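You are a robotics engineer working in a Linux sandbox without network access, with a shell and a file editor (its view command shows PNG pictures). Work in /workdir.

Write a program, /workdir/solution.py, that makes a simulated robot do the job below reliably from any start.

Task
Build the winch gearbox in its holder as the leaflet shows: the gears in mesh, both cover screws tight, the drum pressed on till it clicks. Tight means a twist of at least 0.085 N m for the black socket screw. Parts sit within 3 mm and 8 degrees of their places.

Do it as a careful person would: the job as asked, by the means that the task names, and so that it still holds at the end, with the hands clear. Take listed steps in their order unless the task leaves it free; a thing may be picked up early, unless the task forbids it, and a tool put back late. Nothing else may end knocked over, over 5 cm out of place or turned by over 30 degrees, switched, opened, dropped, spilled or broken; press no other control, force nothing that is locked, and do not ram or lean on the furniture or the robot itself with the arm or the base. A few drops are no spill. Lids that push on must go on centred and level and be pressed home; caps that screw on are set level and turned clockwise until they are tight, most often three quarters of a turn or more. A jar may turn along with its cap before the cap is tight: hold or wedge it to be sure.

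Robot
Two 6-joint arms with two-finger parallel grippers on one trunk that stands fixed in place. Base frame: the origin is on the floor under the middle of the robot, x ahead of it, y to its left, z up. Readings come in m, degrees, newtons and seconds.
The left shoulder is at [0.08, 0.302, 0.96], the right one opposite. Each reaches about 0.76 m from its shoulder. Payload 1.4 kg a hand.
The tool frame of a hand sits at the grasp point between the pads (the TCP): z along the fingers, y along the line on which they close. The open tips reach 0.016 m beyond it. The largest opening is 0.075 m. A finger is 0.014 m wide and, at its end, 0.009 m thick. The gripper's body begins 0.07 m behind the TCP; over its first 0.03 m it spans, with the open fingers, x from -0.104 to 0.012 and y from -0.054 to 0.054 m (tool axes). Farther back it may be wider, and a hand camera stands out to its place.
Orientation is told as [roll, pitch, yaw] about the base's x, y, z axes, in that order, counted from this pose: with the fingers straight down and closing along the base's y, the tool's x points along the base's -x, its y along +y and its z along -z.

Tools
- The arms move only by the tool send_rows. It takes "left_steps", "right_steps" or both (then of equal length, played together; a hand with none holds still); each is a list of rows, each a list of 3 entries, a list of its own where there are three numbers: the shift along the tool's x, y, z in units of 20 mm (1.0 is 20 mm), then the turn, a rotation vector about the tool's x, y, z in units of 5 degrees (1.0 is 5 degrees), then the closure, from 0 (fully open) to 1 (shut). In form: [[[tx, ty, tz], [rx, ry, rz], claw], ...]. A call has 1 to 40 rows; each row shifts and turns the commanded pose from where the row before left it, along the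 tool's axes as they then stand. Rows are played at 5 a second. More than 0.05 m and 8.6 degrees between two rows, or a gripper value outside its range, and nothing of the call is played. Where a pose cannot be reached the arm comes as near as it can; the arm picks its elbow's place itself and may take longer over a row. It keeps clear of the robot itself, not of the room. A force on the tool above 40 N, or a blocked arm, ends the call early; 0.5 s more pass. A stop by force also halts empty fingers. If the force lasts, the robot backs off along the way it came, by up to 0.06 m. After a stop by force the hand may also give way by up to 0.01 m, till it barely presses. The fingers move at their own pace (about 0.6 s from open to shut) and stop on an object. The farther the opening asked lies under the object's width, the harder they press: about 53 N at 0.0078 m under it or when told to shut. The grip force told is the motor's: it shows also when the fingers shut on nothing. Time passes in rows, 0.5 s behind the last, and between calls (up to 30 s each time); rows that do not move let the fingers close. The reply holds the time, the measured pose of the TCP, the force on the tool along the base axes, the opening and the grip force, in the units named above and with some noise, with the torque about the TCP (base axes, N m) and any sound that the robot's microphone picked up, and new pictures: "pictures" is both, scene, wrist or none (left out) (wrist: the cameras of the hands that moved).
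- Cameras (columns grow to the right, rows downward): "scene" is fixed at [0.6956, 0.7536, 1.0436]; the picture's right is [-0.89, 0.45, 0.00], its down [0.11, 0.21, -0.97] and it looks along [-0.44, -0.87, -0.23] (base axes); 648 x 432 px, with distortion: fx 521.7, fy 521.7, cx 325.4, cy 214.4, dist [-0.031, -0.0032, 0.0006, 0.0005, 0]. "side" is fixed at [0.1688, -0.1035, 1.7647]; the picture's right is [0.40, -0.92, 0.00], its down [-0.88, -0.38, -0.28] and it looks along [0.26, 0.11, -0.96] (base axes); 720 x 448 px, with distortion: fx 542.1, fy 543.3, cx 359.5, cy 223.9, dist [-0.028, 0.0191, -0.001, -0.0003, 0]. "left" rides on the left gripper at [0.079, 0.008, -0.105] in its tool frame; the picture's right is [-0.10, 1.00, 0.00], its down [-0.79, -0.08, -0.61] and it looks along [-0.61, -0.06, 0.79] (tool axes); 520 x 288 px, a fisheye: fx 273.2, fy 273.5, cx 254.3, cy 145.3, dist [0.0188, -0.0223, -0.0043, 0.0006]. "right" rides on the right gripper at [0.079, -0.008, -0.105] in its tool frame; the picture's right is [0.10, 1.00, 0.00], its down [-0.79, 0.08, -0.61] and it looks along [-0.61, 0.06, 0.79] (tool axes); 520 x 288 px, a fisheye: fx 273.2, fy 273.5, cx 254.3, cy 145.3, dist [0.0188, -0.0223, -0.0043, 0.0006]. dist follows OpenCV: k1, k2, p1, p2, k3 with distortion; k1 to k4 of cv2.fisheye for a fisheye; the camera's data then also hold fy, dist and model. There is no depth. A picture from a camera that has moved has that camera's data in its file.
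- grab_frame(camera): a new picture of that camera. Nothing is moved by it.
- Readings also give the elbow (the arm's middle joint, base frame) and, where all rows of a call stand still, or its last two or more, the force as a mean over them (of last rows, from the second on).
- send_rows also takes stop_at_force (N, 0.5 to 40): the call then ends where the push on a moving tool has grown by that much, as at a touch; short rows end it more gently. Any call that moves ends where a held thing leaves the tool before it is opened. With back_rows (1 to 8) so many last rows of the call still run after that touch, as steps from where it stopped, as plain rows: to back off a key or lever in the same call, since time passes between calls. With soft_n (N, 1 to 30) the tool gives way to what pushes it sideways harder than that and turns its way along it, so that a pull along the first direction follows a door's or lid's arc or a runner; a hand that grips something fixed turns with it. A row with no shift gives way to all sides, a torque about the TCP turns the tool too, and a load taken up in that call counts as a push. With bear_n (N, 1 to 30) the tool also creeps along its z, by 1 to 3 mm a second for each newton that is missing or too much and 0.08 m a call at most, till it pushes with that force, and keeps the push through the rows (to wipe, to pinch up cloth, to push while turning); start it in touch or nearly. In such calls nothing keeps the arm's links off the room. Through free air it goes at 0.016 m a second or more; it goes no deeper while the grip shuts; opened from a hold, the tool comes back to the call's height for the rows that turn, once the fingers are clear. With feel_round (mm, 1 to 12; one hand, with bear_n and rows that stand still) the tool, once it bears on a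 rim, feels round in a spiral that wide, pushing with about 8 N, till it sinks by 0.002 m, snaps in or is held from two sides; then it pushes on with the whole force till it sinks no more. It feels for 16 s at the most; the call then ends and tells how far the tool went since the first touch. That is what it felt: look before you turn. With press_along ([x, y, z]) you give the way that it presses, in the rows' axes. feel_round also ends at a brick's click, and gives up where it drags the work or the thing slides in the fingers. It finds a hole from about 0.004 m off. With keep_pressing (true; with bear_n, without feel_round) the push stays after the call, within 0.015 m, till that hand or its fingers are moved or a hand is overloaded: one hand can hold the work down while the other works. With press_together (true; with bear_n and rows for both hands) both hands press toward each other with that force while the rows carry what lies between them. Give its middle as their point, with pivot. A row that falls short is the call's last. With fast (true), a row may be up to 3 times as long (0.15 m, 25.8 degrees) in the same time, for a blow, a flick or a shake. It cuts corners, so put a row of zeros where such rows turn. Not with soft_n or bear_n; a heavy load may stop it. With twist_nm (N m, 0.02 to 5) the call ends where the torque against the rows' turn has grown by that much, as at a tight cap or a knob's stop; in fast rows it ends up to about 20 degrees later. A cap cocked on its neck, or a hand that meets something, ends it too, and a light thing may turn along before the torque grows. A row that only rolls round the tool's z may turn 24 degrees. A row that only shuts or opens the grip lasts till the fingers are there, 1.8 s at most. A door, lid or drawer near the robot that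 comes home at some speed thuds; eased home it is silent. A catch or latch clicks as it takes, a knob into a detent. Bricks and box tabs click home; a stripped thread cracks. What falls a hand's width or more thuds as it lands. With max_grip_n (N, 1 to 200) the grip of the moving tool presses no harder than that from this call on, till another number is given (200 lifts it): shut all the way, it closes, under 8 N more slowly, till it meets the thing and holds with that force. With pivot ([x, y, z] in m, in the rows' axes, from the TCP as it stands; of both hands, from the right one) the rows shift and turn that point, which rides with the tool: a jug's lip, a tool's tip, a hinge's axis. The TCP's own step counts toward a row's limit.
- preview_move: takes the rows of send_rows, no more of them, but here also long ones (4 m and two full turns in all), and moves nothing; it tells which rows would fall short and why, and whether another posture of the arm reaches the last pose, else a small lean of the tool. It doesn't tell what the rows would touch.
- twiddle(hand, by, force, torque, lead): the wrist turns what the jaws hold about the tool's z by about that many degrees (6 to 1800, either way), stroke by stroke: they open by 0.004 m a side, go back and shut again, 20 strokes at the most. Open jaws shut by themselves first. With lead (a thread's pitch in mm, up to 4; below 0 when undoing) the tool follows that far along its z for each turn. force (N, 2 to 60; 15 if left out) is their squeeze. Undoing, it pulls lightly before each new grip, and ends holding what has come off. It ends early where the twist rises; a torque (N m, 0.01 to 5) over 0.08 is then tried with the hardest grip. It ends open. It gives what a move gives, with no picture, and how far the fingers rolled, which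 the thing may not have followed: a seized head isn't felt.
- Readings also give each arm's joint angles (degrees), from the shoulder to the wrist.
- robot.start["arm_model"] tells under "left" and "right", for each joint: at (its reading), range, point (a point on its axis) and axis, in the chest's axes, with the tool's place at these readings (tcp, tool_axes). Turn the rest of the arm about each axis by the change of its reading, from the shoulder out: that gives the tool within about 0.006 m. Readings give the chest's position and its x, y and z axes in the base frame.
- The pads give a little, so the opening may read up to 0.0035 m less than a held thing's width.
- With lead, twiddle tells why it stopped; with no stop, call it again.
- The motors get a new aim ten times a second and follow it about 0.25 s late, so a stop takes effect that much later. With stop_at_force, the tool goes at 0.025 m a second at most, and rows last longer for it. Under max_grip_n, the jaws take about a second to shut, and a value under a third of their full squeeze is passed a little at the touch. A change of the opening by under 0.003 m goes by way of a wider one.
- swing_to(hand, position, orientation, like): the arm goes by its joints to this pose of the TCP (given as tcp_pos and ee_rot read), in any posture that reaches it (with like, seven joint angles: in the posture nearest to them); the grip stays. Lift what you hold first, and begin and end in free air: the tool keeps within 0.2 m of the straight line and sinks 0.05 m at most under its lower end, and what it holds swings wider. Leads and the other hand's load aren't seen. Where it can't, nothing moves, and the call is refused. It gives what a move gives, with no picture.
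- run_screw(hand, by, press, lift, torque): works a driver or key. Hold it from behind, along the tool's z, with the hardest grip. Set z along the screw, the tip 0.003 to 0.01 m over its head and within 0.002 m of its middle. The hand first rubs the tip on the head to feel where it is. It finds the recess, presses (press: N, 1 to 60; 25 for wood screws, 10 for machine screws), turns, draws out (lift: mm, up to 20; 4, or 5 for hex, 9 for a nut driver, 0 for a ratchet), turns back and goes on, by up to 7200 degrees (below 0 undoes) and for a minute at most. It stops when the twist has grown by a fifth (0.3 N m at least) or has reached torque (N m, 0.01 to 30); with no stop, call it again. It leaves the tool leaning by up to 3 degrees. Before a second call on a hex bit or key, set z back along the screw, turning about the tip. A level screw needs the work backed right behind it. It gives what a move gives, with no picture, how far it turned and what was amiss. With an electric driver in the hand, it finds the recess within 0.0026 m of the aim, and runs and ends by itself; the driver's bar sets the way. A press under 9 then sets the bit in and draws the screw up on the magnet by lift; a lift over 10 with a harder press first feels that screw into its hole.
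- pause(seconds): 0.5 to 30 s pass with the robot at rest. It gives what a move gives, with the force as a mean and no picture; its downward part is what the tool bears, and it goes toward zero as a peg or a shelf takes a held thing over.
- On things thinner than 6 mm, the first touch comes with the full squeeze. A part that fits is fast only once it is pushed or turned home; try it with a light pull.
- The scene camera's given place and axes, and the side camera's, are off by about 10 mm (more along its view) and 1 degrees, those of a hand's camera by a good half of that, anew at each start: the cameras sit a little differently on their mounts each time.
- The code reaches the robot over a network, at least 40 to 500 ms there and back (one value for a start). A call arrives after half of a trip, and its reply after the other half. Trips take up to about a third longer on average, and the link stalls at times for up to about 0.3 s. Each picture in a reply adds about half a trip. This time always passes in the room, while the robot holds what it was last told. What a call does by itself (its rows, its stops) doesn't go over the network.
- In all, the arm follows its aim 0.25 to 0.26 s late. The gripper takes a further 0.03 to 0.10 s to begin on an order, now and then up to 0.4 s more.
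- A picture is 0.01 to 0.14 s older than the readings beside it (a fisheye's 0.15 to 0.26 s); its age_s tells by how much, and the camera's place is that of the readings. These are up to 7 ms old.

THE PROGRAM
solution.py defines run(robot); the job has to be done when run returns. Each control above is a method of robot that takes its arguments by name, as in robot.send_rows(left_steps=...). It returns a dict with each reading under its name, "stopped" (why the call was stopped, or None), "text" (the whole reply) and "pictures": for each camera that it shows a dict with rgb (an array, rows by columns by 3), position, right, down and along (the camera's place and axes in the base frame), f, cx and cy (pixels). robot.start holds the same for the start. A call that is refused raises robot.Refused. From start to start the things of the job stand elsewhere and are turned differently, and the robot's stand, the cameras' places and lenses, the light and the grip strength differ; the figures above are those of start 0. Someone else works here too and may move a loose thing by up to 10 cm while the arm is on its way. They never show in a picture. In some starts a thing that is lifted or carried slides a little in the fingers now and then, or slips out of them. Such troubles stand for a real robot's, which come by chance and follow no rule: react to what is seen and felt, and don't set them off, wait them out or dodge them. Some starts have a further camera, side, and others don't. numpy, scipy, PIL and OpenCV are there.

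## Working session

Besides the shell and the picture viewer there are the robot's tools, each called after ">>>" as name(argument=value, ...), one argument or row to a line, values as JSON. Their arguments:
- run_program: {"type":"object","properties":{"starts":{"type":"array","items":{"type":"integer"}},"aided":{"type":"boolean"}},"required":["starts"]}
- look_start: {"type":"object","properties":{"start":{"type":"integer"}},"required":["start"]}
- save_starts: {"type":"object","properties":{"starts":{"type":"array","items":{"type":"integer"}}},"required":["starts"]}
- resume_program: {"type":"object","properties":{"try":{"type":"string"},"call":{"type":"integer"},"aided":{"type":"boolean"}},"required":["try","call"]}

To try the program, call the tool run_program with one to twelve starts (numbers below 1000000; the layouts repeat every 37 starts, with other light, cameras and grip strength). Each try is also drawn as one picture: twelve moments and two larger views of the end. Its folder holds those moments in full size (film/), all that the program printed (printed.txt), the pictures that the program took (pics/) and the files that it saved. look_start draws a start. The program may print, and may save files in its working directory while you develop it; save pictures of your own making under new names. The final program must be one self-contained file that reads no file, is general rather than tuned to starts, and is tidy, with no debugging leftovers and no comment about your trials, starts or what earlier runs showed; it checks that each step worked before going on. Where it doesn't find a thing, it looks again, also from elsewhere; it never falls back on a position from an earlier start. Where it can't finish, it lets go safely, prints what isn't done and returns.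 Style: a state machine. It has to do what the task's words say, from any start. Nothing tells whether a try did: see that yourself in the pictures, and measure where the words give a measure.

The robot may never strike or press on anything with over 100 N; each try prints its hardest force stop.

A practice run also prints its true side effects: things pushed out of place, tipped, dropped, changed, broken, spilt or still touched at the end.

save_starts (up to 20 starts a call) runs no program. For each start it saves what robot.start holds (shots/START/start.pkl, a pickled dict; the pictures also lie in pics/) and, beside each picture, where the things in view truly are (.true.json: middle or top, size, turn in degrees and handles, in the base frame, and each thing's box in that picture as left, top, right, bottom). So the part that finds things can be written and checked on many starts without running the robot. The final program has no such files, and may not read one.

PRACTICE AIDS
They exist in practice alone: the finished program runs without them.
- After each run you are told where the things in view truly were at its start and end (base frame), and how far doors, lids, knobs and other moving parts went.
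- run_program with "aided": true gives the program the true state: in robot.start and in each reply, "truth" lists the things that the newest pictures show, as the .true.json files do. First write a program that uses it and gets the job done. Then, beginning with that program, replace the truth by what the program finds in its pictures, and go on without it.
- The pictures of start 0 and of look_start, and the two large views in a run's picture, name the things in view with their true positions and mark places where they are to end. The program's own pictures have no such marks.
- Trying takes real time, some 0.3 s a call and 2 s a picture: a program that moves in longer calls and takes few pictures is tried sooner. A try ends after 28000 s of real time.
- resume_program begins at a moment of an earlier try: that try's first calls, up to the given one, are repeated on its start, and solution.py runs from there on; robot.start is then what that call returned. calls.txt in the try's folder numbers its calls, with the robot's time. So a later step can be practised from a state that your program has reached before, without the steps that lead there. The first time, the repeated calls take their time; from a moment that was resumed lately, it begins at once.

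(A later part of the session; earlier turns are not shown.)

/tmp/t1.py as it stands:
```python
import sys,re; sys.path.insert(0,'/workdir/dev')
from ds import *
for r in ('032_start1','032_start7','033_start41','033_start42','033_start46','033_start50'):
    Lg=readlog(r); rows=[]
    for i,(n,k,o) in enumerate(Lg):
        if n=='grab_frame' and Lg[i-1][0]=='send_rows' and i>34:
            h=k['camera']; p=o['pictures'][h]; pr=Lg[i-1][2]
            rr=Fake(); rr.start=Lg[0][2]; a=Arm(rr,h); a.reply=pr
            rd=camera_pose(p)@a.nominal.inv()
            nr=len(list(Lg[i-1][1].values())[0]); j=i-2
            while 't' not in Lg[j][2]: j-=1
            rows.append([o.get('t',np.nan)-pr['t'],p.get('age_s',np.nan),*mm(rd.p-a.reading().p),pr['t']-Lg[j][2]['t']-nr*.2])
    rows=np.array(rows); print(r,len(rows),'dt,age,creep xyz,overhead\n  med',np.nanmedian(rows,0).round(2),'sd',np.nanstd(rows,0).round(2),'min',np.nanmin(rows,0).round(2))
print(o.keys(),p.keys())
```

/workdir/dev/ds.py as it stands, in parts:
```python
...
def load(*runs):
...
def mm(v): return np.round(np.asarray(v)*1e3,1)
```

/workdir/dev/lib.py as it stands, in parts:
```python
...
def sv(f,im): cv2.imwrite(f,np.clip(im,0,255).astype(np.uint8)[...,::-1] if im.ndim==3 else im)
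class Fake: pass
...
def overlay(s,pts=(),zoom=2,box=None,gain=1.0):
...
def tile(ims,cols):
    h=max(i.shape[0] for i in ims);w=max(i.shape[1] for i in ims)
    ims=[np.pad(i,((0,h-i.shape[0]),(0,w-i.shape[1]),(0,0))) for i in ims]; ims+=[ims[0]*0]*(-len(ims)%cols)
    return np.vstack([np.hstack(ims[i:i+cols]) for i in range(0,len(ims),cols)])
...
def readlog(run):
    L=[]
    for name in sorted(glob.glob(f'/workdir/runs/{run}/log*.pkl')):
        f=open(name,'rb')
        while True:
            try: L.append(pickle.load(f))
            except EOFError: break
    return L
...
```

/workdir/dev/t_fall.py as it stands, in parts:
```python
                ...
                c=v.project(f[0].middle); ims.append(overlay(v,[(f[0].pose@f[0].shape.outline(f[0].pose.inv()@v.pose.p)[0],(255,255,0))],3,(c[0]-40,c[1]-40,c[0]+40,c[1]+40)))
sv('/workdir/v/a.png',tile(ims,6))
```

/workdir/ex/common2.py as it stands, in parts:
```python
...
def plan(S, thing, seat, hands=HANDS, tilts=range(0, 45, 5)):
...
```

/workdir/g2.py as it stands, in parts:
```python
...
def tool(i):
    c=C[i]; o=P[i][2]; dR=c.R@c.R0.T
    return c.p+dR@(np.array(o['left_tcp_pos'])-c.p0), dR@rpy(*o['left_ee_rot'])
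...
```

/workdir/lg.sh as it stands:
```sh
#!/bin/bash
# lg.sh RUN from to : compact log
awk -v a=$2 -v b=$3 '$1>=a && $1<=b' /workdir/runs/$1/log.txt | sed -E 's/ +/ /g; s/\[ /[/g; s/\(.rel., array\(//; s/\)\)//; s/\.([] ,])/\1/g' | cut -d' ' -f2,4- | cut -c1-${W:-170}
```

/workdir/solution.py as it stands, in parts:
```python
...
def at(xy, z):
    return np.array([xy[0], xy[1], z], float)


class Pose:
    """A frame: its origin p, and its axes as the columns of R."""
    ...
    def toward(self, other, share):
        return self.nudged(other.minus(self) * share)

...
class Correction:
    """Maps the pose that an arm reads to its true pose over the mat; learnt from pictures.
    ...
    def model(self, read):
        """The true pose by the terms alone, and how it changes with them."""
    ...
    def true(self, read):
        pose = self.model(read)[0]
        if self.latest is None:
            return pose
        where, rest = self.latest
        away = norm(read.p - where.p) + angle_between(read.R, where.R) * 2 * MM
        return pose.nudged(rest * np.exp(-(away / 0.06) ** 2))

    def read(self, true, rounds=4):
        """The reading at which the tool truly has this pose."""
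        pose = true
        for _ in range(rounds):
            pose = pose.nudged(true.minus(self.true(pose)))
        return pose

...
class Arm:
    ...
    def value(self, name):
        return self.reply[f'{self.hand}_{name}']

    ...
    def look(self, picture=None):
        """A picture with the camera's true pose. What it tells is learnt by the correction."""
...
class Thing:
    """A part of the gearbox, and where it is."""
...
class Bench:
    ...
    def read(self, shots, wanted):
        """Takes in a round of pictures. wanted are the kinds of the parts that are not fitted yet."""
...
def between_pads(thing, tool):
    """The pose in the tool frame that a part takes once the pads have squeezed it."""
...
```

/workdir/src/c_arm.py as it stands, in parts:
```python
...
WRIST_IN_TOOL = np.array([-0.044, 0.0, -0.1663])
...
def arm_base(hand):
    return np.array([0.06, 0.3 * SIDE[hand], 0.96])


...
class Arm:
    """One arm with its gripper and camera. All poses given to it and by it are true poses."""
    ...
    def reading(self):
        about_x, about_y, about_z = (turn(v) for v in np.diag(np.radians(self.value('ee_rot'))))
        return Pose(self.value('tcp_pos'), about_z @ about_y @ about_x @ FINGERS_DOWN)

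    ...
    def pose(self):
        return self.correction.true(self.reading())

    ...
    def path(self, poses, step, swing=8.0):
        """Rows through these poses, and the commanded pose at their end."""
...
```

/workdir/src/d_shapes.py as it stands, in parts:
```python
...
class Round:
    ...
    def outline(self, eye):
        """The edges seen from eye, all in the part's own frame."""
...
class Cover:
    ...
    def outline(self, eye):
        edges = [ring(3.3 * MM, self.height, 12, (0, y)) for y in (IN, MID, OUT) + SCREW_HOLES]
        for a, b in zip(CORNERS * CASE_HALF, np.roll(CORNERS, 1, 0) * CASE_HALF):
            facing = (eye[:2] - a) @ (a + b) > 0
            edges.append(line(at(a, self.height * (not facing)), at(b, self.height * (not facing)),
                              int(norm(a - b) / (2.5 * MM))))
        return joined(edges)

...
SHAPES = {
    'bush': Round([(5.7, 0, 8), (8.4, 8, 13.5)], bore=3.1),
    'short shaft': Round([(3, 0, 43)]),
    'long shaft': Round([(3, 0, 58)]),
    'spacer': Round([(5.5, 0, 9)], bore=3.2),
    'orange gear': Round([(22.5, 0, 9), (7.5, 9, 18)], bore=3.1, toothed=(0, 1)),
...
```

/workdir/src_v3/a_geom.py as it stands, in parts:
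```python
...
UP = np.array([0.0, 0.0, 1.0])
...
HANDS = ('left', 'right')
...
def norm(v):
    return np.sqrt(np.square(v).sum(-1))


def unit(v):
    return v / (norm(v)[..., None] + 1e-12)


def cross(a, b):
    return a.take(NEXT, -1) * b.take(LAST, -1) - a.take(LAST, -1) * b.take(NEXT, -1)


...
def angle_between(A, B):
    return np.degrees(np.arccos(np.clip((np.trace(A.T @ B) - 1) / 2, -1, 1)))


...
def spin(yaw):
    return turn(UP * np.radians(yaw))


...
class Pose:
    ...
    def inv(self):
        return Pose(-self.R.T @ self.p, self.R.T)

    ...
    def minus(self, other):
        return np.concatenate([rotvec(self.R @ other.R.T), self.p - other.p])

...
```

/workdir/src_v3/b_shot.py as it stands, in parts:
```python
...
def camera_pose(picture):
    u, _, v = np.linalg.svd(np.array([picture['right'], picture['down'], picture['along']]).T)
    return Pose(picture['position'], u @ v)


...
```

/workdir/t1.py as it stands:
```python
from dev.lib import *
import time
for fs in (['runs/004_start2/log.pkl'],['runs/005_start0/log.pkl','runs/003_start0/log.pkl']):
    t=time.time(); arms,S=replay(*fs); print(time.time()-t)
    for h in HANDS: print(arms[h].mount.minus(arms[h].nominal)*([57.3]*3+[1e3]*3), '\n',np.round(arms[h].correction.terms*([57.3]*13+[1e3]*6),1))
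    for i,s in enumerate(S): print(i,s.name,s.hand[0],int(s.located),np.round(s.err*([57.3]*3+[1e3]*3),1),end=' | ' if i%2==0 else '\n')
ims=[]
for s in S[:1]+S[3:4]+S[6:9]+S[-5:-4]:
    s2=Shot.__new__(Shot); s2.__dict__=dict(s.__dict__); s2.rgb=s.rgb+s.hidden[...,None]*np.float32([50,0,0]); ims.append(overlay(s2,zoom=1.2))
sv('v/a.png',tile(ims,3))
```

```bash
cd /workdir; sed -i "s/'032_start7',/'031_start2','030_start29',/; s/^print(o.keys.*//" /tmp/t1.py; python3 -W ignore /tmp/t1.py 2>&1; grep -m3 -A1 grab runs/033_start41/calls.txt;  sed -n 36,46p runs/033_start41/calls.txt | cut -c1-100; sed -n 36,46p runs/033_start42/calls.txt | cut -c1-100; sed -n 36,46p runs/033_start50/calls.txt | cut -c1-100
```

```text
032_start1 61 dt,age,creep xyz,overhead
  med [  nan  0.21  0.6  -0.3  -0.1   0.9 ] sd [ nan 0.01 0.46 0.35 0.41 0.44] min [  nan  0.19 -0.1  -1.6  -1.4   0.8 ]
Traceback (most recent call last):
  File "/tmp/t1.py", line 13, in <module>
    rows=np.array(rows); print(r,len(rows),'dt,age,creep xyz,overhead\n  med',np.nanmedian(rows,0).round(2),'sd',np.nanstd(rows,0).round(2),'min',np.nanmin(rows,0).round(2))
                                                                                                                                                  ~~~~~~~~~^^^^^^^^
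ValueError: zero-size array to reduction operation fmin which has no identity
3 9.7 s grab_frame
4 12.3 s send_rows
5 12.5 s grab_frame
6 17.9 s send_rows
7 18.2 s grab_frame
8 20.7 s send_rows
36 97.2 s send_rows
37 97.5 s grab_frame
38 99.7 s send_rows
39 100.0 s grab_frame
40 101.6 s send_rows
41 102.9 s send_rows
42 109.8 s send_rows
43 110.1 s grab_frame
44 112.2 s send_rows
45 113.7 s send_rows
46 116.5 s send_rows
36 108.2 s send_rows
37 108.6 s grab_frame
38 110.8 s send_rows
39 111.2 s grab_frame
40 113.2 s send_rows
41 114.7 s send_rows
42 120.6 s send_rows
43 121.1 s grab_frame
44 123.4 s send_rows
45 125.2 s send_rows
46 129.4 s send_rows
36 99.3 s send_rows
37 99.6 s grab_frame
38 101.3 s send_rows
39 101.6 s grab_frame
40 103.2 s send_rows
41 104.5 s send_rows
42 110.1 s send_rows
43 110.3 s grab_frame
44 112.2 s send_rows
45 113.7 s send_rows
46 116.5 s send_rows
```

```bash
cd /workdir; sed -i "s/'031_start2','030_start29',//" /tmp/t1.py; python3 -W ignore /tmp/t1.py 2>&1; cat > /tmp/t2.py <<'E'
import sys,re; sys.path.insert(0,'/workdir/dev')
from ds import *
# true (grid) pose against the reading, for consecutive looks
for r in ('033_start41','033_start42','033_start50'):
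    Lg=readlog(r); S=load(r); prev=None; print(r)
    for s in S[:24]:
        p=Lg[s.n][2]['pictures'][s.hand]; cam=camera_pose(p)
        d=s.pose.minus(cam); tip=s.pose.inv()@s.tool.p
        e=s.pose@tip-cam@tip
        print('  ',s.n,s.hand[0],s.who[0][:8],s.located,round(p['age_s'],2),'tip err',mm(e),'rot',np.degrees(d[:3]).round(2),'step',mm(spin(-s.tool.yaw)@(e-prev)) if s.who[0] in('grip','inspect') else ''); prev=e
E
python3 /tmp/t2.py
```

```text
032_start1 61 dt,age,creep xyz,overhead
  med [  nan  0.21  0.6  -0.3  -0.1   0.9 ] sd [ nan 0.01 0.46 0.35 0.41 0.44] min [  nan  0.19 -0.1  -1.6  -1.4   0.8 ]
033_start41 61 dt,age,creep xyz,overhead
  med [  nan  0.23 -0.9  -0.4  -0.1   1.2 ] sd [ nan 0.02 0.4  0.38 0.24 0.47] min [  nan  0.17 -1.6  -1.2  -0.6   0.7 ]
033_start42 83 dt,age,creep xyz,overhead
  med [  nan  0.21 -0.2  -1.7  -2.8   1.1 ] sd [ nan 0.02 0.88 1.44 1.37 0.7 ] min [  nan  0.16 -2.3  -4.7  -4.3   0.9 ]
033_start46 143 dt,age,creep xyz,overhead
  med [  nan  0.23 -0.2  -0.3  -0.2   0.8 ] sd [ nan 0.03 0.23 0.5  0.29 1.11] min [  nan  0.15 -1.3  -1.7  -2.3   0.5 ]
033_start50 74 dt,age,creep xyz,overhead
  med [  nan  0.21  0.6  -0.4  -0.1   0.9 ] sd [ nan 0.02 0.42 0.45 0.29 0.37] min [  nan  0.18 -0.3  -1.4  -0.8   0.7 ]
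033_start41
   37 l approach True 0.25 tip err [-13.6   2.9   5.7] rot [0.64 2.25 0.83] step 
   39 l grip True 0.25 tip err [-13.6   1.3   5.5] rot [0.62 2.27 0.68] step [-0.3 -1.5 -0.1]
   43 l carry True 0.23 tip err [-6.  13.   4.9] rot [2.03 1.16 0.99] step 
   69 l inspect True 0.24 tip err [-6.8 12.1  4.3] rot [2.1  1.17 0.77] step [ 0.8 -0.9 -0.7]
   76 l approach True 0.23 tip err [-16.2   4.   -0.8] rot [0.55 2.48 0.8 ] step 
   78 l grip True 0.24 tip err [-16.1   3.7  -1. ] rot [0.55 2.46 0.78] step [ 0.1 -0.3 -0.1]
   82 l carry True 0.24 tip err [-13.5   9.4  -0.7] rot [1.68 1.65 0.73] step 
   92 l inspect True 0.24 tip err [-13.8   9.4  -1.5] rot [1.7  1.7  0.72] step [-0.3 -0.1 -0.9]
   95 r approach True 0.18 tip err [-19.7  -4.8  -0.6] rot [-0.4   0.49 -0.77] step 
   97 r grip True 0.19 tip err [-18.7  -7.3  -0.5] rot [-0.52  0.4  -1.09] step [-1.7 -2.1  0.2]
   102 r views_fr True 0.18 tip err [-14.7   3.6   6.3] rot [-0.46 -0.99 -0.6 ] step 
   104 r views_fr True 0.21 tip err [-10.1   7.4   6.2] rot [-0.81 -0.71 -0.51] step 
   106 r views_fr True 0.2 tip err [-14.3  -4.    7.9] rot [-0.58 -1.09 -0.98] step 
   108 r views_fr True 0.2 tip err [-5.3  2.9  5.5] rot [-0.87 -0.27 -0.9 ] step 
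   111 r views_fr True 0.2 tip err [-12.   -8.9   4.4] rot [-1.11 -0.23 -0.64] step 
   113 r approach True 0.18 tip err [-19.1  -6.7  -0.6] rot [-0.52  0.44 -0.96] step 
   115 r grip True 0.21 tip err [-19.1  -6.7  -0.8] rot [-0.45  0.5  -0.91] step [-0.   0.  -0.2]
   120 r views_fr True 0.18 tip err [-14.8   3.8   6.6] rot [-0.52 -1.02 -0.56] step 
   122 r views_fr True 0.19 tip err [-9.5  7.1  6.5] rot [-0.76 -0.8  -0.57] step 
   124 r views_fr True 0.2 tip err [-14.1  -3.9   8. ] rot [-0.5  -1.14 -0.95] step 
   126 r views_fr True 0.17 tip err [-5.5  3.4  6.1] rot [-0.88 -0.35 -0.9 ] step 
   129 r views_fr True 0.18 tip err [-11.9  -9.4   4.4] rot [-1.12 -0.23 -0.7 ] step 
   132 l approach True 0.23 tip err [-9.3 13.5 -6.3] rot [1.53 2.62 1.12] step 
   134 l grip True 0.24 tip err [-9.2 12.5 -6.3] rot [1.56 2.67 1.01] step [ 1.1 -0.1  0. ]
033_start42
   37 l approach True 0.22 tip err [10.6  1.3 13.6] rot [ 0.05 -3.82 -2.05] step 
   39 l grip True 0.23 tip err [10.5  0.1 13.9] rot [ 0.05 -3.84 -2.18] step [-0.1 -1.2  0.3]
   43 l carry True 0.23 tip err [17.4  4.7 11.9] rot [-2.06 -2.54 -2.04] step 
   88 l inspect True 0.22 tip err [18.1  5.6 11.3] rot [-1.87 -2.64 -1.99] step [-0.8  0.8 -0.6]
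   90 l approach True 0.23 tip err [10.1  1.  13.5] rot [-1.01 -3.45 -2.15] step 
   92 l grip True 0.21 tip err [ 9.7  0.8 12.9] rot [-0.94 -3.38 -2.19] step [-0.3 -0.4 -0.7]
   96 l carry True 0.22 tip err [  8.8 -11.5  12.5] rot [-0.63 -2.88 -2.14] step 
   177 r approach True 0.18 tip err [ 21.3 -13.2  -1.5] rot [-3.03  1.45 -1.22] step 
   179 r grip True 0.17 tip err [ 22.7 -14.6  -2. ] rot [-3.07  1.46 -1.47] step [ 0.3 -2.1 -0.4]
   183 r carry True 0.18 tip err [ 21.7 -12.3  -2. ] rot [-2.95  1.29 -1.28] step 
   217 r inspect True 0.17 tip err [ 22.6 -13.4  -2.8] rot [-3.01  1.34 -1.5 ] step [-0.5 -1.4 -0.8]
   220 l approach True 0.21 tip err [ 9.5  1.1 13.6] rot [-0.52 -3.55 -2.02] step 
   222 l grip True 0.23 tip err [ 9.4  0.  13.6] rot [-0.47 -3.51 -2.19] step [ 0.2 -1.  -0.1]
   226 l carry True 0.21 tip err [12.3  3.1 11.1] rot [-1.87 -2.74 -2.11] step 
   235 l inspect True 0.21 tip err [14.3  5.  10.3] rot [-1.72 -2.82 -1.85] step [-0.7  2.7 -0.7]
   238 l approach True 0.23 tip err [ 20.4 -12.9  15.7] rot [ 0.57 -2.66 -2.22] step 
   240 l grip True 0.22 tip err [ 20.4 -13.5  15.7] rot [ 0.56 -2.67 -2.25] step [-0.7  0.1  0. ]
   245 l carry True 0.21 tip err [19.9  4.6 12.4] rot [-2.12 -2.41 -1.94] step 
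   284 l carry True 0.23 tip err [19.3  3.8 12.3] rot [-2.08 -2.43 -2.12] step 
   323 l carry True 0.23 tip err [19.5  4.2 12.3] rot [-2.07 -2.48 -2.11] step 
   362 l carry True 0.22 tip err [19.3  4.2 12. ] rot [-2.07 -2.45 -2.13] step 
   394 l inspect True 0.22 tip err [19.8  4.5 11.7] rot [-2.01 -2.47 -2.12] step [-0.3  0.5 -0.4]
   397 l approach True 0.21 tip err [ 19.9 -13.3  15.5] rot [ 0.44 -2.64 -2.22] step 
   399 l grip True 0.22 tip err [ 20.1 -13.3  15.7] rot [ 0.46 -2.65 -2.18] step [-0.1 -0.2  0.2]
033_start50
   37 l approach True 0.19 tip err [-3.   2.6 -5. ] rot [-0.57  0.89  1.57] step 
   39 l grip True 0.21 tip err [-3.4  2.1 -5. ] rot [-0.58  0.94  1.47] step [-0.2 -0.6 -0.1]
   43 l carry True 0.18 tip err [-7.4 -0.1 -7.8] rot [0.92 0.86 1.73] step 
   59 l inspect True 0.2 tip err [-7.4 -0.2 -8.7] rot [0.98 0.89 1.66] step [ 0.1 -0.  -0.8]
   62 r approach True 0.22 tip err [-15.3  -6.2  -7.7] rot [1.02 1.05 2.91] step 
   64 r grip True 0.24 tip err [-15.2  -6.6  -8.3] rot [0.96 1.11 2.9 ] step [ 0.4 -0.3 -0.6]
   68 r carry True 0.24 tip err [ -7.3  -8.8 -10.2] rot [0.99 1.56 2.87] step 
   76 r inspect True 0.25 tip err [ -8.   -7.9 -11.3] rot [1.   1.6  3.03] step [ 0.3  1.1 -1.1]
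   79 l views_fr True 0.2 tip err [-2.3  2.3 -4.8] rot [-1.09  0.89  1.55] step 
   81 l views_fr True 0.2 tip err [-11.    8.4  -5.1] rot [-0.91  0.44  1.79] step 
   83 l approach True 0.19 tip err [-7.9 -3.2 -6.5] rot [-0.57  1.25  1.83] step 
   85 l grip True 0.21 tip err [-7.4 -3.7 -5.9] rot [-0.67  1.14  1.77] step [0.6 0.3 0.6]
   89 l carry True 0.2 tip err [-4.9  0.9 -8. ] rot [0.83 0.9  1.61] step 
   97 l inspect True 0.2 tip err [-3.5  1.9 -8.9] rot [0.93 0.77 1.81] step [-0.2  1.7 -0.9]
   99 l approach True 0.21 tip err [-3.   3.7 -5.3] rot [-0.64  1.    1.67] step 
   101 l grip True 0.19 tip err [-2.8  4.3 -5.1] rot [-0.63  1.    1.74] step [0.1 0.6 0.2]
   105 l carry True 0.19 tip err [-8.  -1.2 -7.9] rot [0.87 0.9  1.62] step 
   111 l inspect True 0.19 tip err [-7.7 -0.6 -8.8] rot [0.91 0.9  1.66] step [-0.6  0.3 -0.9]
   113 l approach True 0.2 tip err [-5.6  7.6 -5.3] rot [-0.74  0.76  1.45] step 
   115 l grip True 0.19 tip err [-5.   9.2 -5.4] rot [-0.73  0.79  1.66] step [ 1.5  1.  -0. ]
   119 l carry True 0.19 tip err [-3.7  1.2 -7.5] rot [0.72 0.83 1.63] step 
   125 l inspect True 0.18 tip err [-3.3  2.1 -9. ] rot [0.8  0.85 1.73] step [-0.4  0.9 -1.5]
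   127 l approach True 0.21 tip err [-4.8  9.8 -5.3] rot [-0.58  0.76  1.71] step 
   129 l grip True 0.2 tip err [-4.7 10.4 -5.5] rot [-0.54  0.83  1.74] step [ 0.4  0.4 -0.2]
```

```bash
cd /workdir; cat > /tmp/t1.py <<'E'
import sys,re; sys.path.insert(0,'/workdir/dev')
from ds import *
for r in ('032_start1','033_start41','033_start42','033_start46','033_start50'):
  Lg=readlog(r)
  for h in HANDS:
    rr=Fake(); rr.start=Lg[0][2]; a=Arm(rr,h); N0=a.reading().inv()@camera_pose(rr.start['pictures'][h]); rows=[]
    for i,(n,k,o) in enumerate(Lg):
        if n=='grab_frame' and Lg[i-1][0]=='send_rows' and k['camera']==h:
            a.reply=Lg[i-1][2]; N=a.reading().inv()@camera_pose(o['pictures'][h]); rows.append(dict(x=np.r_[np.degrees(N.minus(N0)[:3]),mm(N.p-a.nominal.p)])['x'])
    rows=np.array(rows); print(r[4:],h[0],len(rows),'start',mm(N0.p-a.nominal.p),'med',np.median(rows,0).round(2),'sd',rows.std(0).round(2))
E
python3 -W ignore /tmp/t1.py 2>&1
```

```text
start1 l 45 start [-0.7 -0.6 -0.1] med [ 0.04 -0.02  0.05 -0.6  -0.1   0.  ] sd [0.06 0.07 0.04 0.49 0.81 0.41]
start1 r 32 start [-0.1  0.   0.2] med [0.05 0.04 0.04 0.   0.   0.1 ] sd [0.04 0.03 0.04 0.21 0.32 0.16]
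start41 l 49 start [ 0.8 -1.  -0.1] med [-0.04 -0.01 -0.01  0.7  -0.9   0.  ] sd [0.08 0.05 0.04 0.81 0.41 0.25]
start41 r 28 start [0.5 0.  0.2] med [-0.04 -0.03  0.01  0.4   0.2   0.2 ] sd [0.06 0.06 0.04 0.2  0.3  0.17]
start42 l 57 start [-2.1 -1.9  2.8] med [-0.   -0.07  0.05 -2.7  -1.4   3.1 ] sd [0.05 0.05 0.03 0.74 0.54 0.25]
start42 r 42 start [ 0.1 -0.4  0.1] med [-0.04  0.1   0.02  0.4   0.    0.1 ] sd [0.05 0.06 0.04 0.34 0.27 0.19]
start46 l 46 start [ 0.2 -1.3  0.1] med [ 0.03  0.01  0.02 -0.15 -1.1   0.  ] sd [0.04 0.05 0.04 0.53 0.5  0.24]
start46 r 113 start [0.1 0.  0.3] med [ 0.    0.03 -0.01  0.2   0.    0.2 ] sd [0.06 0.06 0.03 0.27 0.22 0.18]
start50 l 47 start [-0.7 -1.   0. ] med [-0.03  0.02  0.03 -0.8  -0.5   0.  ] sd [0.05 0.04 0.03 0.41 0.81 0.24]
start50 r 43 start [ 0.   0.1 -0.1] med [0.02 0.04 0.03 0.   0.   0.1 ] sd [0.05 0.04 0.03 0.32 0.24 0.32]
```

```bash
cd /workdir; cat > /tmp/t1.py <<'E'
import sys,re; sys.path.insert(0,'/workdir/dev')
from ds import *
for r in ('032_start1','033_start41','033_start42','033_start46','033_start50'):
  Lg=readlog(r)
  for h in HANDS:
    rr=Fake(); rr.start=Lg[0][2]; a=Arm(rr,h); A=[];b=[];X=[]
    for i,(n,k,o) in enumerate(Lg):
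        if n=='grab_frame' and Lg[i-1][0]=='send_rows' and k['camera']==h:
            a.reply=Lg[i-1][2]; T=a.reading(); d=(camera_pose(o['pictures'][h]).p-T@a.nominal.p)*1e3; A.append(np.c_[np.eye(3),T.R]); b.append(d); X.append([i,*mm(T.p),T.yaw,T.tilt])
    A=np.concatenate(A); b=np.array(b); x=np.linalg.solve(A.T@A+.01*np.eye(6),A.T@b.ravel()); res=(b.ravel()-A@x).reshape(-1,3)
    print(r[4:],h[0],'world',x[:3].round(2),'tool',x[3:].round(2),'res',res.std(0).round(2))
    if r=='033_start42' and h=='left': print(np.c_[X,b][:30].round(1))
print(Lg[0][2].keys(), Lg[3][2].keys(), Lg[3][2]['text'], Lg[3][2]['pictures']['left'].keys())
E
python3 -W ignore /tmp/t1.py 2>&1
```

```text
start1 l world [ 1.06 -0.44  0.23] tool [ 0.2  -0.18  0.24] res [0.2  0.21 0.41]
start1 r world [ 0.43 -0.08 -0.01] tool [0.22 0.28 0.12] res [0.15 0.19 0.14]
start41 l world [-0.95 -0.5   0.16] tool [ 0.22 -0.3   0.14] res [0.21 0.16 0.19]
start41 r world [-0.28 -0.13 -0.04] tool [0.23 0.21 0.14] res [0.17 0.22 0.15]
start42 l world [-0.27 -1.19  0.26] tool [-2.17 -0.47  3.32] res [0.16 0.14 0.23]
[[  3.  252.2  17.8 923.  -15.4  -9.1   1.1  -2.   -3.2]
 [  5.  330.8  57.8 884.  -14.7  -9.5   1.6  -2.1  -3.6]
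 [  7.  274.9  65.  880.5  -7.9 -17.8   0.9  -1.6  -3.6]
 [  9.  386.4  73.3 872.6 -12.2 -13.2   1.1  -1.8  -3.4]
 [ 11.  511.7 111.2 874.9 -12.5  11.9   2.1  -2.2  -2.3]
 [ 13.  522.  251.  878.1  26.9   2.6   2.   -0.5  -3.1]
 [ 15.  469.5 320.3 868.3 -57.4 -16.7  -0.3  -2.4  -3.8]
 [ 17.  382.1 201.7 871.5  31.5 -17.7   0.8  -1.   -3.5]
 [ 19.  279.8 248.8 881.2   2.8 -18.1   0.9  -1.4  -3.3]
 [ 37.  293.6 288.2 779.4   1.4  -3.4   1.7  -1.7  -3.2]
 [ 39.  297.  289.6 770.    2.2  -2.8   1.6  -1.6  -3.1]
 [ 43.  381.6  42.9 792.6 -81.4  -1.9  -0.5  -3.3  -2.9]
 [ 88.  381.8  43.7 791.8 -81.6  -2.2  -0.7  -3.3  -3.1]
 [ 90.  403.4 125.9 778.1 -22.   -3.3   1.1  -2.5  -4.2]
 [ 92.  404.3 124.9 769.1 -21.8  -2.8   1.3  -2.3  -3. ]
 [ 96.  386.5 -14.9 792.1  37.9  -1.7   1.6  -0.   -3.1]
 [220.  448.1 188.3 776.3 -10.2  -2.6   1.8  -2.   -3.2]
 [222.  447.1 190.  767.5  -9.9  -3.2   1.5  -1.9  -3.2]
 [226.  384.1   9.2 793.4 -57.4  -2.6   0.1  -3.3  -3. ]
 [235.  385.1  10.9 793.5 -58.5  -2.8   0.4  -3.   -3.3]
 [238.  556.6 224.1 812.8  98.1  -0.1  -0.6   0.8  -3.1]
 [240.  557.7 224.9 797.5  98.4   0.1  -0.2   1.1  -2.9]
 [245.  380.7  42.2 819.3 -93.3  -1.5  -0.9  -3.1  -3. ]
 [284.  381.5  41.4 823.6 -93.9  -1.4  -1.   -2.9  -3.2]
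 [323.  381.9  42.4 823.1 -93.4  -1.   -1.   -3.5  -3.1]
 [362.  381.6  41.6 823.3 -93.7  -1.   -0.9  -3.4  -2.9]
 [394.  381.2  45.4 817.1 -93.9  -1.   -0.9  -3.5  -3. ]
 [397.  558.  191.4 813.1  97.7  -0.   -0.2   1.   -2.9]
 [399.  559.6 191.9 797.3  98.1  -0.   -0.2   0.9  -3.1]
 [403.  385.5  11.1 821.9 -33.2  -3.    1.   -2.9  -3.1]]
start42 r world [-0.05 -0.46  0.01] tool [0.19 0.25 0.11] res [0.17 0.19 0.2 ]
start46 l world [ 0.16 -1.11  0.07] tool [ 0.18 -0.17  0.06] res [0.15 0.2  0.2 ]
start46 r world [ 0.12 -0.32 -0.16] tool [0.24 0.25 0.02] res [0.18 0.17 0.19]
start50 l world [ 1.05 -0.71  0.47] tool [ 0.19 -0.25  0.44] res [0.2  0.19 0.18]
start50 r world [ 0.36 -0.22 -0.  ] tool [0.21 0.27 0.01] res [0.17 0.22 0.3 ]
dict_keys(['stopped', 'text', 't', 'left_tcp_pos', 'left_ee_rot', 'left_wrist_force', 'left_wrist_torque', 'left_gripper_width', 'left_gripper_force', 'left_joint angles', 'left_elbow', 'right_tcp_pos', 'right_ee_rot', 'right_wrist_force', 'right_wrist_torque', 'right_gripper_width', 'right_gripper_force', 'right_joint angles', 'right_elbow', 'chest position', 'chest axes', 'truth', 'pictures', 'arm_model']) dict_keys(['stopped', 'text', 'taken', 'truth', 'pictures']) taken dict_keys(['position', 'right', 'down', 'along', 'f', 'cx', 'cy', 'fy', 'dist', 'model', 'age_s', 'rgb'])
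```

```bash
cd /workdir
cat > dev/shadow.py <<'E'
import sys,os,pickle,numpy as np,glob,copy
run=sys.argv[1]; d=f'/workdir/runs/{run}'; LOG=[]
for name in sorted(glob.glob(d+'/log*.pkl')):
    f=open(name,'rb')
    while True:
        try: LOG.append(pickle.load(f))
        except EOFError: break
os.makedirs('/tmp/rp_'+run,exist_ok=True); os.chdir('/tmp/rp_'+run)
G={'__name__':'sol'}; exec(compile(open(d+'/solution.py').read(),'sol','exec'),G)
class R:
    class Refused(Exception): pass
    start=LOG[0][2]; i=0
    def __getattr__(s,n):
        def f(**k):
            s.i+=1; assert LOG[s.i][0]==n,(s.i,n); return LOG[s.i][2]
        return f
r=R(); look=G['Arm'].look; P=lambda p: p and (p.p.copy(),p.R.copy()); EV=[]
def lk(self,picture=None):
    s=look(self,picture); J=G['JOB']
    if picture is None: EV.append(dict(e='look',n=r.i,hand=self.hand,who=sys._getframe(1).f_code.co_name,tool=P(s.tool),located=s.located,terms=self.correction.terms.copy()))
    return s
G['Arm'].look=lk; G['show']=lambda *a,**k:None
send=G['Arm'].send
def sd(self,rows,aim=None,**k):
    o=send(self,rows,aim,**k); J=G['JOB']; who=[sys._getframe(i).f_code.co_name for i in (1,2,3)]
    EV.append(dict(e='send',n=r.i,hand=self.hand,who=who,read=P(self.reading()),pose=P(self.pose),held=P(J.held),thing=J.thing and P(J.thing.pose),kind=J.thing and J.thing.kind,case=P(J.bench.case),step=J.plan and J.plan.step and tuple(J.plan.step),joints=self.value('joint angles'),aim=P(self.aim)))
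    return o
G['Arm'].send=sd
G['run'](r); pickle.dump(EV,open(f'/workdir/v/ev_{run}.pkl','wb'))
E
for r in 033_start42 033_start41; do python3 dev/shadow.py $r >/dev/null 2>&1 & done; wait; for r in 033_start46 033_start50 032_start1; do python3 dev/shadow.py $r >/dev/null 2>&1 & done; wait
cat > /tmp/t3.py <<'E'
import sys; sys.path.insert(0,'/workdir/dev')
from ds import *
out=[]
for run in ('032_start1','033_start41','033_start42','033_start46','033_start50'):
    EV=pickle.load(open(f'/workdir/v/ev_{run}.pkl','rb')); C={h:Correction(h) for h in HANDS}; rd={}; held=None; T=[]
    for e in EV:
        h=e['hand']; c=C[h]
        if e['e']=='look':
            c.terms=e['terms']; c.latest=rd[h],Pose(*e['tool']).minus(c.model(rd[h])[0]); continue
        before=rd.get(h); rd[h]=Pose(*e['read'])
        if 'close_on' in e['who']:
            held=between_pads(Thing(e['kind'],Pose(*e['thing'])),c.true(before).toward(c.true(rd[h]),.5)); T=[]
        if e['who'][:3]==['touch','sink','thread'] and e['step']:
            tool=c.true(rd[h]); ax=Pose(*e['case'])@at((0,e['step'][1]),0)
            f=lambda p: mm(spin(-tool.yaw)@(p-ax))
            T.append((f((Pose(*e['pose'])@Pose(*e['held'])).p),f((tool@held).p)))
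        if 'let_go' in e['who'] and T and e['step']:
            print(run[9:],e['n'],h[0],e['kind'][:6],len(T),'old',T[-1][0],'new',T[-1][1], 'first',T[0][1] if len(T)>1 else ''); out.append((len(T),*T[-1][0],*T[-1][1])); T=[]
E
python3 /tmp/t3.py | sed -E 's/ +/ /g; s/\[ /[/g'
```

```text
41 67 l bush 5 old [-3. -0.2 14.7] new [-1.3 -1.3 14.6] first [1.4 -1.2 14.4]
41 90 l bush 2 old [0.7 1. 7.7] new [1.1 0.1 7.6] first [0.7 -1. 14.2]
41 331 l short 87 old [-3.1 1.5 8.9] new [-2. 0.2 8.5] first [-0.1 -1.3 23. ]
41 346 l short 2 old [0.1 -0.2 6.5] new [1.2 -1. 6.5] first [0.6 -1.5 18.9]
41 678 l long s 154 old [1.9 -0.5 22. ] new [2.1 -1. 22.2] first [-0.9 -0.5 23.1]
42 86 l bush 12 old [-1.4 -0. 10.9] new [-0. -0.9 11.4] first [0.8 -1.1 11.8]
42 215 r bush 9 old [0.9 0. 14.6] new [0.7 0.3 14.5] first [-0.6 0.7 13.4]
42 233 l bush 1 old [0.7 0.1 15.5] new [1.6 -1.3 15.8] first 
42 392 l short 68 old [-2. 0.3 7.3] new [-0.2 -0. 8.1] first [1.4 0. 22.4]
42 526 l short 56 old [-0.5 0.3 7.4] new [0.6 -0.8 8. ] first [2.1 -1.3 22.3]
42 548 l long s 5 old [-1.9 1.4 7.1] new [-2.5 1. 7.6] first [0.1 -0.1 22.1]
42 562 l spacer 1 old [1.2 1.5 22.3] new [-1.1 1. 23.6] first 
42 578 r orange 2 old [-0.1 -1.4 21.2] new [0.3 -1.3 20.9] first [1.2 -0.8 30. ]
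42 626 r pinion 2 old [0. -1.9 22.2] new [-0.4 -1.6 22.4] first [-0.3 -0.5 29.3]
42 662 l blue g 4 old [0.2 0.1 38.8] new [-1.2 -0.4 40.2] first [-0.9 -1. 66.8]
42 696 r cover 2 old [7.9 -7.6 39.7] new [8. -7.5 39.7] first [3.2 -5.7 57. ]
42 725 l screw 1 old [0.8 1.3 40.6] new [-0.1 -0.1 41.2] first 
46 49 l bush 1 old [0.4 0.5 15.4] new [0.7 0.1 15.2] first 
46 127 l bush 1 old [0. 0.2 15.3] new [-0.5 -0.4 15.3] first 
46 142 r short 1 old [0.6 0.6 8.2] new [0.8 0.9 8.4] first 
46 175 l short 10 old [-2.6 0.2 7.4] new [-2.1 -0.7 7.6] first [0.9 -1.3 21.6]
46 190 r long s 1 old [-1. 1.3 9.6] new [-1.5 1.1 9.2] first 
46 224 r spacer 11 old [5.6 -1.4 15.1] new [6. -1.5 15.3] first [-2.4 -0.2 65.3]
46 364 r orange 2 old [-1.6 -1.4 29.5] new [-1.7 -1.2 29.8] first [-1.2 -1.2 30.3]
46 401 r pinion 1 old [-0.8 -0.4 20.7] new [-1. -0.3 20.5] first 
46 420 r blue g 3 old [-4.2 -2.3 40.1] new [-3.6 -2.2 40.2] first [0.1 -0.1 44.5]
46 435 r cover 1 old [1.5 0.8 42.4] new [0.4 1. 42.2] first 
46 452 r screw 2 old [-0. 0.7 40.3] new [-0. 0.9 40.7] first [0.2 -0.5 48.1]
46 886 r screw 18 old [-1.8 -1.1 46.8] new [-2.1 -1. 46.7] first [0.3 0.1 46.8]
50 57 l bush 3 old [-0.5 1. 15.1] new [-1.1 2. 15. ] first [-1.1 1.6 16. ]
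50 74 r bush 1 old [0.1 0.1 15.4] new [-0.2 -0.1 15.3] first 
50 95 l bush 1 old [0.6 0.7 14.1] new [0.6 1.1 13.6] first 
50 109 l short 1 old [0.6 0.3 8. ] new [-0.1 0.8 7.9] first 
50 123 l short 1 old [0.3 0.5 9.3] new [0.9 0.6 8.3] first 
50 143 l long s 4 old [1.3 -0.7 8.1] new [2.4 -0.4 7.7] first [2. 0.4 22. ]
50 218 r spacer 7 old [1.4 0.2 21.9] new [1.5 0.1 22. ] first [-3.5 0.3 64.9]
50 252 r orange 11 old [2.2 1. 22.6] new [2. 0.9 22.4] first [-3.7 -0.9 50.4]
50 272 l pinion 3 old [-0.7 -0.7 29.3] new [-1.6 -0.2 29.2] first [1.8 2.1 49.7]
50 301 l blue g 3 old [0.2 0.6 39.3] new [0.1 0.8 39.3] first [0.5 0.7 41. ]
50 317 r cover 1 old [0. -0.5 42.9] new [-0.9 -0.8 42.6] first 
50 337 r screw 1 old [-0.2 -0.3 42. ] new [-0.5 -0.3 41.6] first 
50 415 r screw 1 old [-2.2 0.5 40.8] new [-1.1 0.6 39.7] first 
50 477 r drum 1 old [0.9 -0.1 52.4] new [0.9 -0.3 52.3] first 
```

```bash
cd /workdir; cat > /tmp/t3.py <<'E'
import sys; sys.path.insert(0,'/workdir/dev')
from ds import *
D=[]
def q1(h,p): w=p@WRIST_IN_TOOL-arm_base(h); return np.degrees(np.arctan2(w[1],w[0]))
for run in ('032_start1','033_start41','033_start42','033_start46','033_start50'):
    EV=pickle.load(open(f'/workdir/v/ev_{run}.pkl','rb')); C={h:Correction(h) for h in HANDS}; hist={h:[] for h in HANDS}; last={}
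    for e in EV:
        h=e['hand']; c=C[h]
        if e['e']=='send': hist[h].append((Pose(*e['read']),np.array(e['joints']),Pose(*e['aim']))); continue
        if not e['located']: continue
        rd=hist[h][-1][0]; tool=Pose(*e['tool'])
        if h in last and norm(last[h][0].p-rd.p)<.035 and angle_between(last[h][0].R,rd.R)<5:
            r0,t0,k0,terms=last[h]; c.terms=terms
            m1,J=c.model(rd); d=tool.minus(m1)-t0.minus(c.model(r0)[0])
            W=np.r_[[1/np.radians(.1)]*3,[1/.0003]*3]; A=J[:,:6]*W[:,None]
            dq=np.degrees(np.linalg.solve(A.T@A+np.eye(6)/np.radians(.3)**2,A.T@(d*W)))
            out=unit(at(rd.p-arm_base(h),0)); tan=cross(UP,out)
            qs=[q1(h,x[0]) for x in hist[h][k0-2:]]
            D.append((run[9:],h[0],e['n'],e['who'],d[3:]@out*1e3,d[3:]@tan*1e3,d[5]*1e3,dq,np.diff(qs)))
        last[h]=rd,tool,len(hist[h]),e['terms']
for w in ('grip','inspect'):
    X=np.array([d[4:7] for d in D if d[3]==w]); print(w,len(X),'rad tan z mean',X.mean(0).round(2),'sd',X.std(0).round(2),'dq sd',np.array([d[7] for d in D if d[3]==w]).std(0).round(2),'dq mean',np.array([d[7] for d in D if d[3]==w]).mean(0).round(2))
for d in sorted([d for d in D if d[3]=='grip'],key=lambda d:np.sign(d[8][0])*d[8][1]): print(d[0],d[1],d[2],f'tan {d[5]*np.sign(d[8][0]):.1f} q1 {d[7][0]*np.sign(d[8][0]):.2f}',(d[8]*np.sign(d[8][0])).round(2),end=' | ')
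E
python3 /tmp/t3.py | sed -E 's/ +/ /g; s/\[ /[/g'
```

```text
grip 56 rad tan z mean [-0.03 -0.23 -0.25] sd [0.5 1.34 1.98] dq sd [0.14 0.29 0.15 0.07 0.05 0.1 ] dq mean [-0.02 0.04 -0.01 0.01 0. -0.02]
inspect 37 rad tan z mean [-0.01 0.24 -0.71] sd [0.29 0.99 0.55] dq sd [0.13 0.07 0.06 0.09 0.09 0.06] dq mean [0.03 0.09 0.02 -0.08 -0. 0.01]
46 l 39 tan -0.1 q1 0.02 [77.52 -0.46] | 42 r 602 tan 0.6 q1 0.09 [1.14 -0.43] | 50 l 39 tan 0.9 q1 0.13 [46.2 -0.36] | 42 l 39 tan 1.0 q1 0.15 [32.62 -0.31] | 50 l 101 tan 0.7 q1 0.08 [36.81 -0.3 ] | 46 l 383 tan -0.2 q1 0.02 [52.51 -0.24] | 42 l 222 tan 1.0 q1 0.16 [46.11 -0.23] | 41 l 39 tan 1.7 q1 0.19 [38.07 -0.2 ] | 50 l 115 tan 1.5 q1 0.18 [35.9 -0.18] | 46 r 408 tan -0.1 q1 -0.10 [5.95 -0.12] | 42 r 669 tan 0.4 q1 0.06 [52.49 -0.11] | 41 l 337 tan 0.7 q1 0.09 [23.39 -0.1 ] | 50 r 150 tan 0.4 q1 0.12 [66.38 -0.1 ] | 50 r 308 tan 0.5 q1 0.09 [55.37 -0.09] | 42 l 532 tan 0.8 q1 0.06 [20.14 -0.07] | 50 r 329 tan 0.2 q1 0.04 [51.36 -0.05] | 50 l 129 tan 0.2 q1 0.04 [31.19 -0.04] | 46 r 795 tan 0.3 q1 0.04 [0.01 -0.04] | 46 r 426 tan 0.2 q1 0.03 [27.44 -0.02] | 46 r 134 tan 0.2 q1 0.02 [70.87 -0.02] | 46 r 56 tan -9.0 q1 -0.84 [60.04 -0.02] | 46 r 747 tan 0.2 q1 0.02 [0.01 -0.02] | 46 r 603 tan 0.0 q1 0.01 [0.02 -0.01] | 46 r 843 tan 0.1 q1 0.01 [0.03 -0.01] | 50 r 469 tan -0.2 q1 -0.01 [34.94 0.02] | 42 r 584 tan 0.3 q1 0.03 [20.91 0.02] | 42 l 92 tan 0.0 q1 -0.01 [16.09 0.02] | 46 r 651 tan -0.1 q1 -0.02 [0.06 0.02] | 46 r 507 tan -0.3 q1 -0.04 [13.3 0.04] | 46 r 555 tan -0.4 q1 -0.05 [0.03 0.05] | 46 r 699 tan -0.2 q1 -0.03 [0.01 0.06] | 42 l 240 tan -0.4 q1 -0.04 [39.55 0.06] | 42 l 399 tan -0.2 q1 -0.02 [35.54 0.07] | 46 l 149 tan -0.6 q1 -0.05 [52.84 0.07] | 46 r 393 tan -0.8 q1 -0.09 [74.17 0.1 ] | 46 r 442 tan -0.4 q1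 -0.12 [17.1 0.11] | 41 l 352 tan -0.7 q1 -0.08 [11.14 0.14] | 50 r 406 tan -0.3 q1 -0.02 [55.82 0.14] | 42 l 646 tan -0.8 q1 -0.13 [5.59 0.15] | 42 r 617 tan 0.3 q1 0.02 [4.64 0.16] | 50 r 198 tan -0.4 q1 0.02 [2.1 0.18] | 50 l 392 tan -1.2 q1 -0.17 [17.65 0.19] | 42 r 569 tan -0.5 q1 -0.11 [61.61 0.23] | 46 r 182 tan -0.1 q1 -0.04 [65.14 0.25] | 46 r 196 tan -0.9 q1 -0.12 [16.4 0.26] | 41 l 178 tan 0.1 q1 0.00 [40.13 0.27] | 50 l 259 tan -1.1 q1 -0.15 [57.86 0.29] | 42 l 554 tan -0.1 q1 -0.01 [1.46 0.3 ] | 50 r 64 tan -0.1 q1 -0.01 [57.75 0.3 ] | 41 l 78 tan -0.1 q1 -0.01 [27.55 0.31] | 42 r 179 tan -2.0 q1 -0.29 [79.65 0.32] | 46 l 117 tan 0.2 q1 0.04 [10.16 0.33] | 50 l 289 tan -0.2 q1 -0.04 [52.25 0.38] | 50 r 224 tan -0.1 q1 -0.03 [16.09 0.4 ] | 42 r 686 tan -0.6 q1 -0.08 [0.35 0.5 ] | 46 r 343 tan 0.2 q1 0.04 [4.77 0.68] | 
```

```bash
cd /workdir; W=190 ./lg.sh 033_start42 580 587 | grep -v "likeness"; W=190 ./lg.sh 033_start42 664 672 | grep -v "likeness";  W=190 ./lg.sh 033_start46 51 113 | grep -v "likeness\|travel move .*w 7"
```

```text
580 see_case [400.2 0.5 740 ] d [-0 -0 0.4 -0.1 0.1 -0 ] share 0.59 
580 inspect [400.5 8.2 761.7] d [0.4 0.4 0 0.1 -0.2 0.2] share 0.30 ([0.38, 0.008, 0.771], 0, 42.0)
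580 == choose pinion
580 plan pinion [642 -21.8 740 ] right (24, 40, 0) 25.00 goal [449 -205 740] 9 ASIDE 3.90 tilt 40
580 == approach pinion
581 travel move 20 [635.3 -24.2 785.4] F [-2 0 2] w 24.60 
582 see_thing [639.9 -23.2 740 ] d [0 0 0 -1.6 -0.8 0 ] share 0.53 ([0.62, -0.023, 0.749], 0, 30.0)
582 == grip pinion
583 descend move 5 [632.4 -25.8 773 ] F [-6 -3 1] w 24.60 
584 see_thing [648.5 -17 740 ] d [0 0 0 -1.7 0.7 -0 ] share 0.31 ([0.62, -0.023, 0.749], 0, 30.0)
585 descend move 4 [641.5 -20.5 766 ] F [5 1 -1] w 24.60 
586 close_on set_opening 2 [642 -20.1 766.9] F [-3 -2 1] w 0.00 
586 !! TROUBLE the fingers stand 0 mm apart on the pinion
586 == recover pinion
587 recover set_opening 2 [640.7 -20.6 764.9] F [3 1 -0] w 25.00 
587 == search pinion
664 see_case [399.8 0.3 740 ] d [0 -0 -0.1 0.2 -0.1 -0 ] share 0.54 
664 inspect [399.6 -21.5 771 ] d [-0.1 -0.1 -0 0 0.1 0.5] share 0.21 ([0.379, -0.022, 0.775], 0, 114.0)
664 == choose cover
664 plan cover [570.2 -135.6 750 ] right (90, 15, 0) 68.00 goal [399.8 0.3 782 ] 90 step 9.37 tilt 15
664 == approach cover
665 travel move 19 [238.8 429.2 949.8] F [-2 -0 -1] w 55.20 
666 travel move 21 [572.1 -137.2 784.1] F [1 1 1] w 68.00 
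667 see_thing [571.4 -135.6 750 ] d [-0 -0 0.3 1.1 0 -0 ] share 0.32 ([0.56, -0.137, 0.753], 0, -100.0)
667 == grip cover
668 descend move 4 [571.9 -137.5 776.3] F [0 0 2] w 68.00 
669 see_thing [572 -135.7 750 ] d [0 0 0 0.6 -0.1 -0 ] share 0.28 ([0.56, -0.137, 0.753], 0, -100.0)
670 descend move 3 [573.3 -137.2 770.5] F [1 -0 3] w 68.00 
671 close_on set_opening 2 [596.3 -135.1 788.6] F [-1 -1 17] w 5.10 
671 !! TROUBLE the fingers stand 5 mm apart on the cover
671 == recover cover
672 recover set_opening 2 [574.3 -136.9 768.5] F [1 -0 4] w 67.90 
672 == search cover
51 see_case [320 -100.4 740 ] d [0 -0 0 -0.1 -0.5 -0 ] share 0.76 
51 inspect [320.1 -62.5 748.2] d [0.6 0 -0 -0.1 -0.5 0.2] share 0.43 ([0.33, -0.063, 0.755], 0, 140.0)
51 == choose bush
51 plan bush [550 -18.1 740 ] right (60, 20, 0) 31.00 goal [320 -122.4 748 ] 108 step 8.16 tilt 20
51 == approach bush
52 travel move 23 [237.3 429.5 949.8] F [-1 -1 -0] w 24.40 
53 travel move 25 [551.1 -24.7 779.1] F [3 2 -1] w 31.00 
54 see_thing [551.5 -20 740 ] d [0 0 0 0.4 0.7 0 ] share 0.52 ([0.561, -0.02, 0.747], 0, 154.0)
54 == grip bush
55 descend move 3 [552.6 -22.7 773.3] F [-5 -3 3] w 31.00 
56 see_thing [553.4 -19.9 740 ] d [0 0 0 1.9 0.1 0 ] share 0.22 ([0.561, -0.02, 0.747], 0, 154.0)
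56 !! TROUBLE the bush is not where it was
56 == recover bush
57 recover set_opening 2 [560.4 -28.7 759.5] F [-5 -3 1] w 31.00 
57 == search bush
58 !! TROUBLE the hand did not get to its place
58 == recover bush
59 recover set_opening 2 [450.2 -117.9 875.7] F [-3 -1 -2] w 31.20 
59 == search bush
64 !! TROUBLE the hand did not get to its place
64 == recover bush
65 recover set_opening 2 [451.4 -116.5 877.7] F [-4 -2 -2] w 31.30 
65 == search bush
66 !! TROUBLE the hand did not get to its place
66 == recover bush
67 recover set_opening 2 [436.6 -127.1 880 ] F [-3 -1 -2] w 31.40 
67 ## SKIP STEP
68 recover set_opening 2 [436.7 -127.7 879.9] F [-1 -0 -0] w 50.20 
68 == choose bush
68 plan bush [551.5 -20 740 ] left (-48, 25, 0) 31.00 goal [320 -92.4 748 ] -96 step 7.84 tilt 25
68 == approach bush
69 travel move 16 [234.6 -436.1 973.5] F [1 -1 -1] w 50.20 
69 !! TROUBLE the hand did not get to its place
69 == recover bush
70 recover set_opening 2 [234.4 -436.7 974 ] F [1 -1 -0] w 31.80 
70 == search bush
76 found bush [550.2 -21.1 746.8] 0 0 ([0.561, -0.02, 0.747], 0, 154.0) examine
76 == examine bush
77 !! TROUBLE the hand did not get to its place
77 == recover bush
77 == search bush
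83 found bush [550.2 -18.9 746.8] 0 0 ([0.561, -0.02, 0.747], 0, 154.0) examine
83 == examine bush
84 !! TROUBLE the hand did not get to its place
84 == recover bush
84 == survey bush
113 case [320 -100.4 740 ] -0.02 block [475.4 18.1 740 ] cover [538 -197 750] long shaft [475 35 748] short shaft [473 103 748] short shaft [474 69 748] drum [428 -169 740] bush [441 194 740
113 == choose bush
113 plan bush [440.6 194.4 740 ] left (-96, 0, 0) 31.00 goal [320 -92.4 748 ] -72 step 9.11 tilt 0
113 == approach bush
```

```bash
cd /workdir; cat > dev/shots.py <<'E'
import sys; sys.path.insert(0,'/workdir/dev')
from ds import *
ims=[]
for a in sys.argv[1:]:
    run,ns=a.split(':'); S=load(run)
    for n in map(int,ns.split(',')):
        s=[s for s in S if s.n==n][0]; P=[]
        if s.thing is not None:
            p=s.tool@s.held if s.held is not None else s.thing; P.append((p@SHAPES[s.kind].outline(p.inv()@s.pose.p)[0][::2],(255,255,0)))
        im=overlay(s,P,1.15); cv2.putText(im,f'{run[9:]} {n} {s.who[0]} {s.kind} {"" if s.located else "UNLOC"}',(2,14),0,.5,(255,255,255)); ims.append(im)
sv('/workdir/v/a.png',tile(ims,3))
E
python3 dev/shots.py 033_start41:95,97,134 033_start42:582,584,669 033_start46:54,56
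```

```text
(no output)
```

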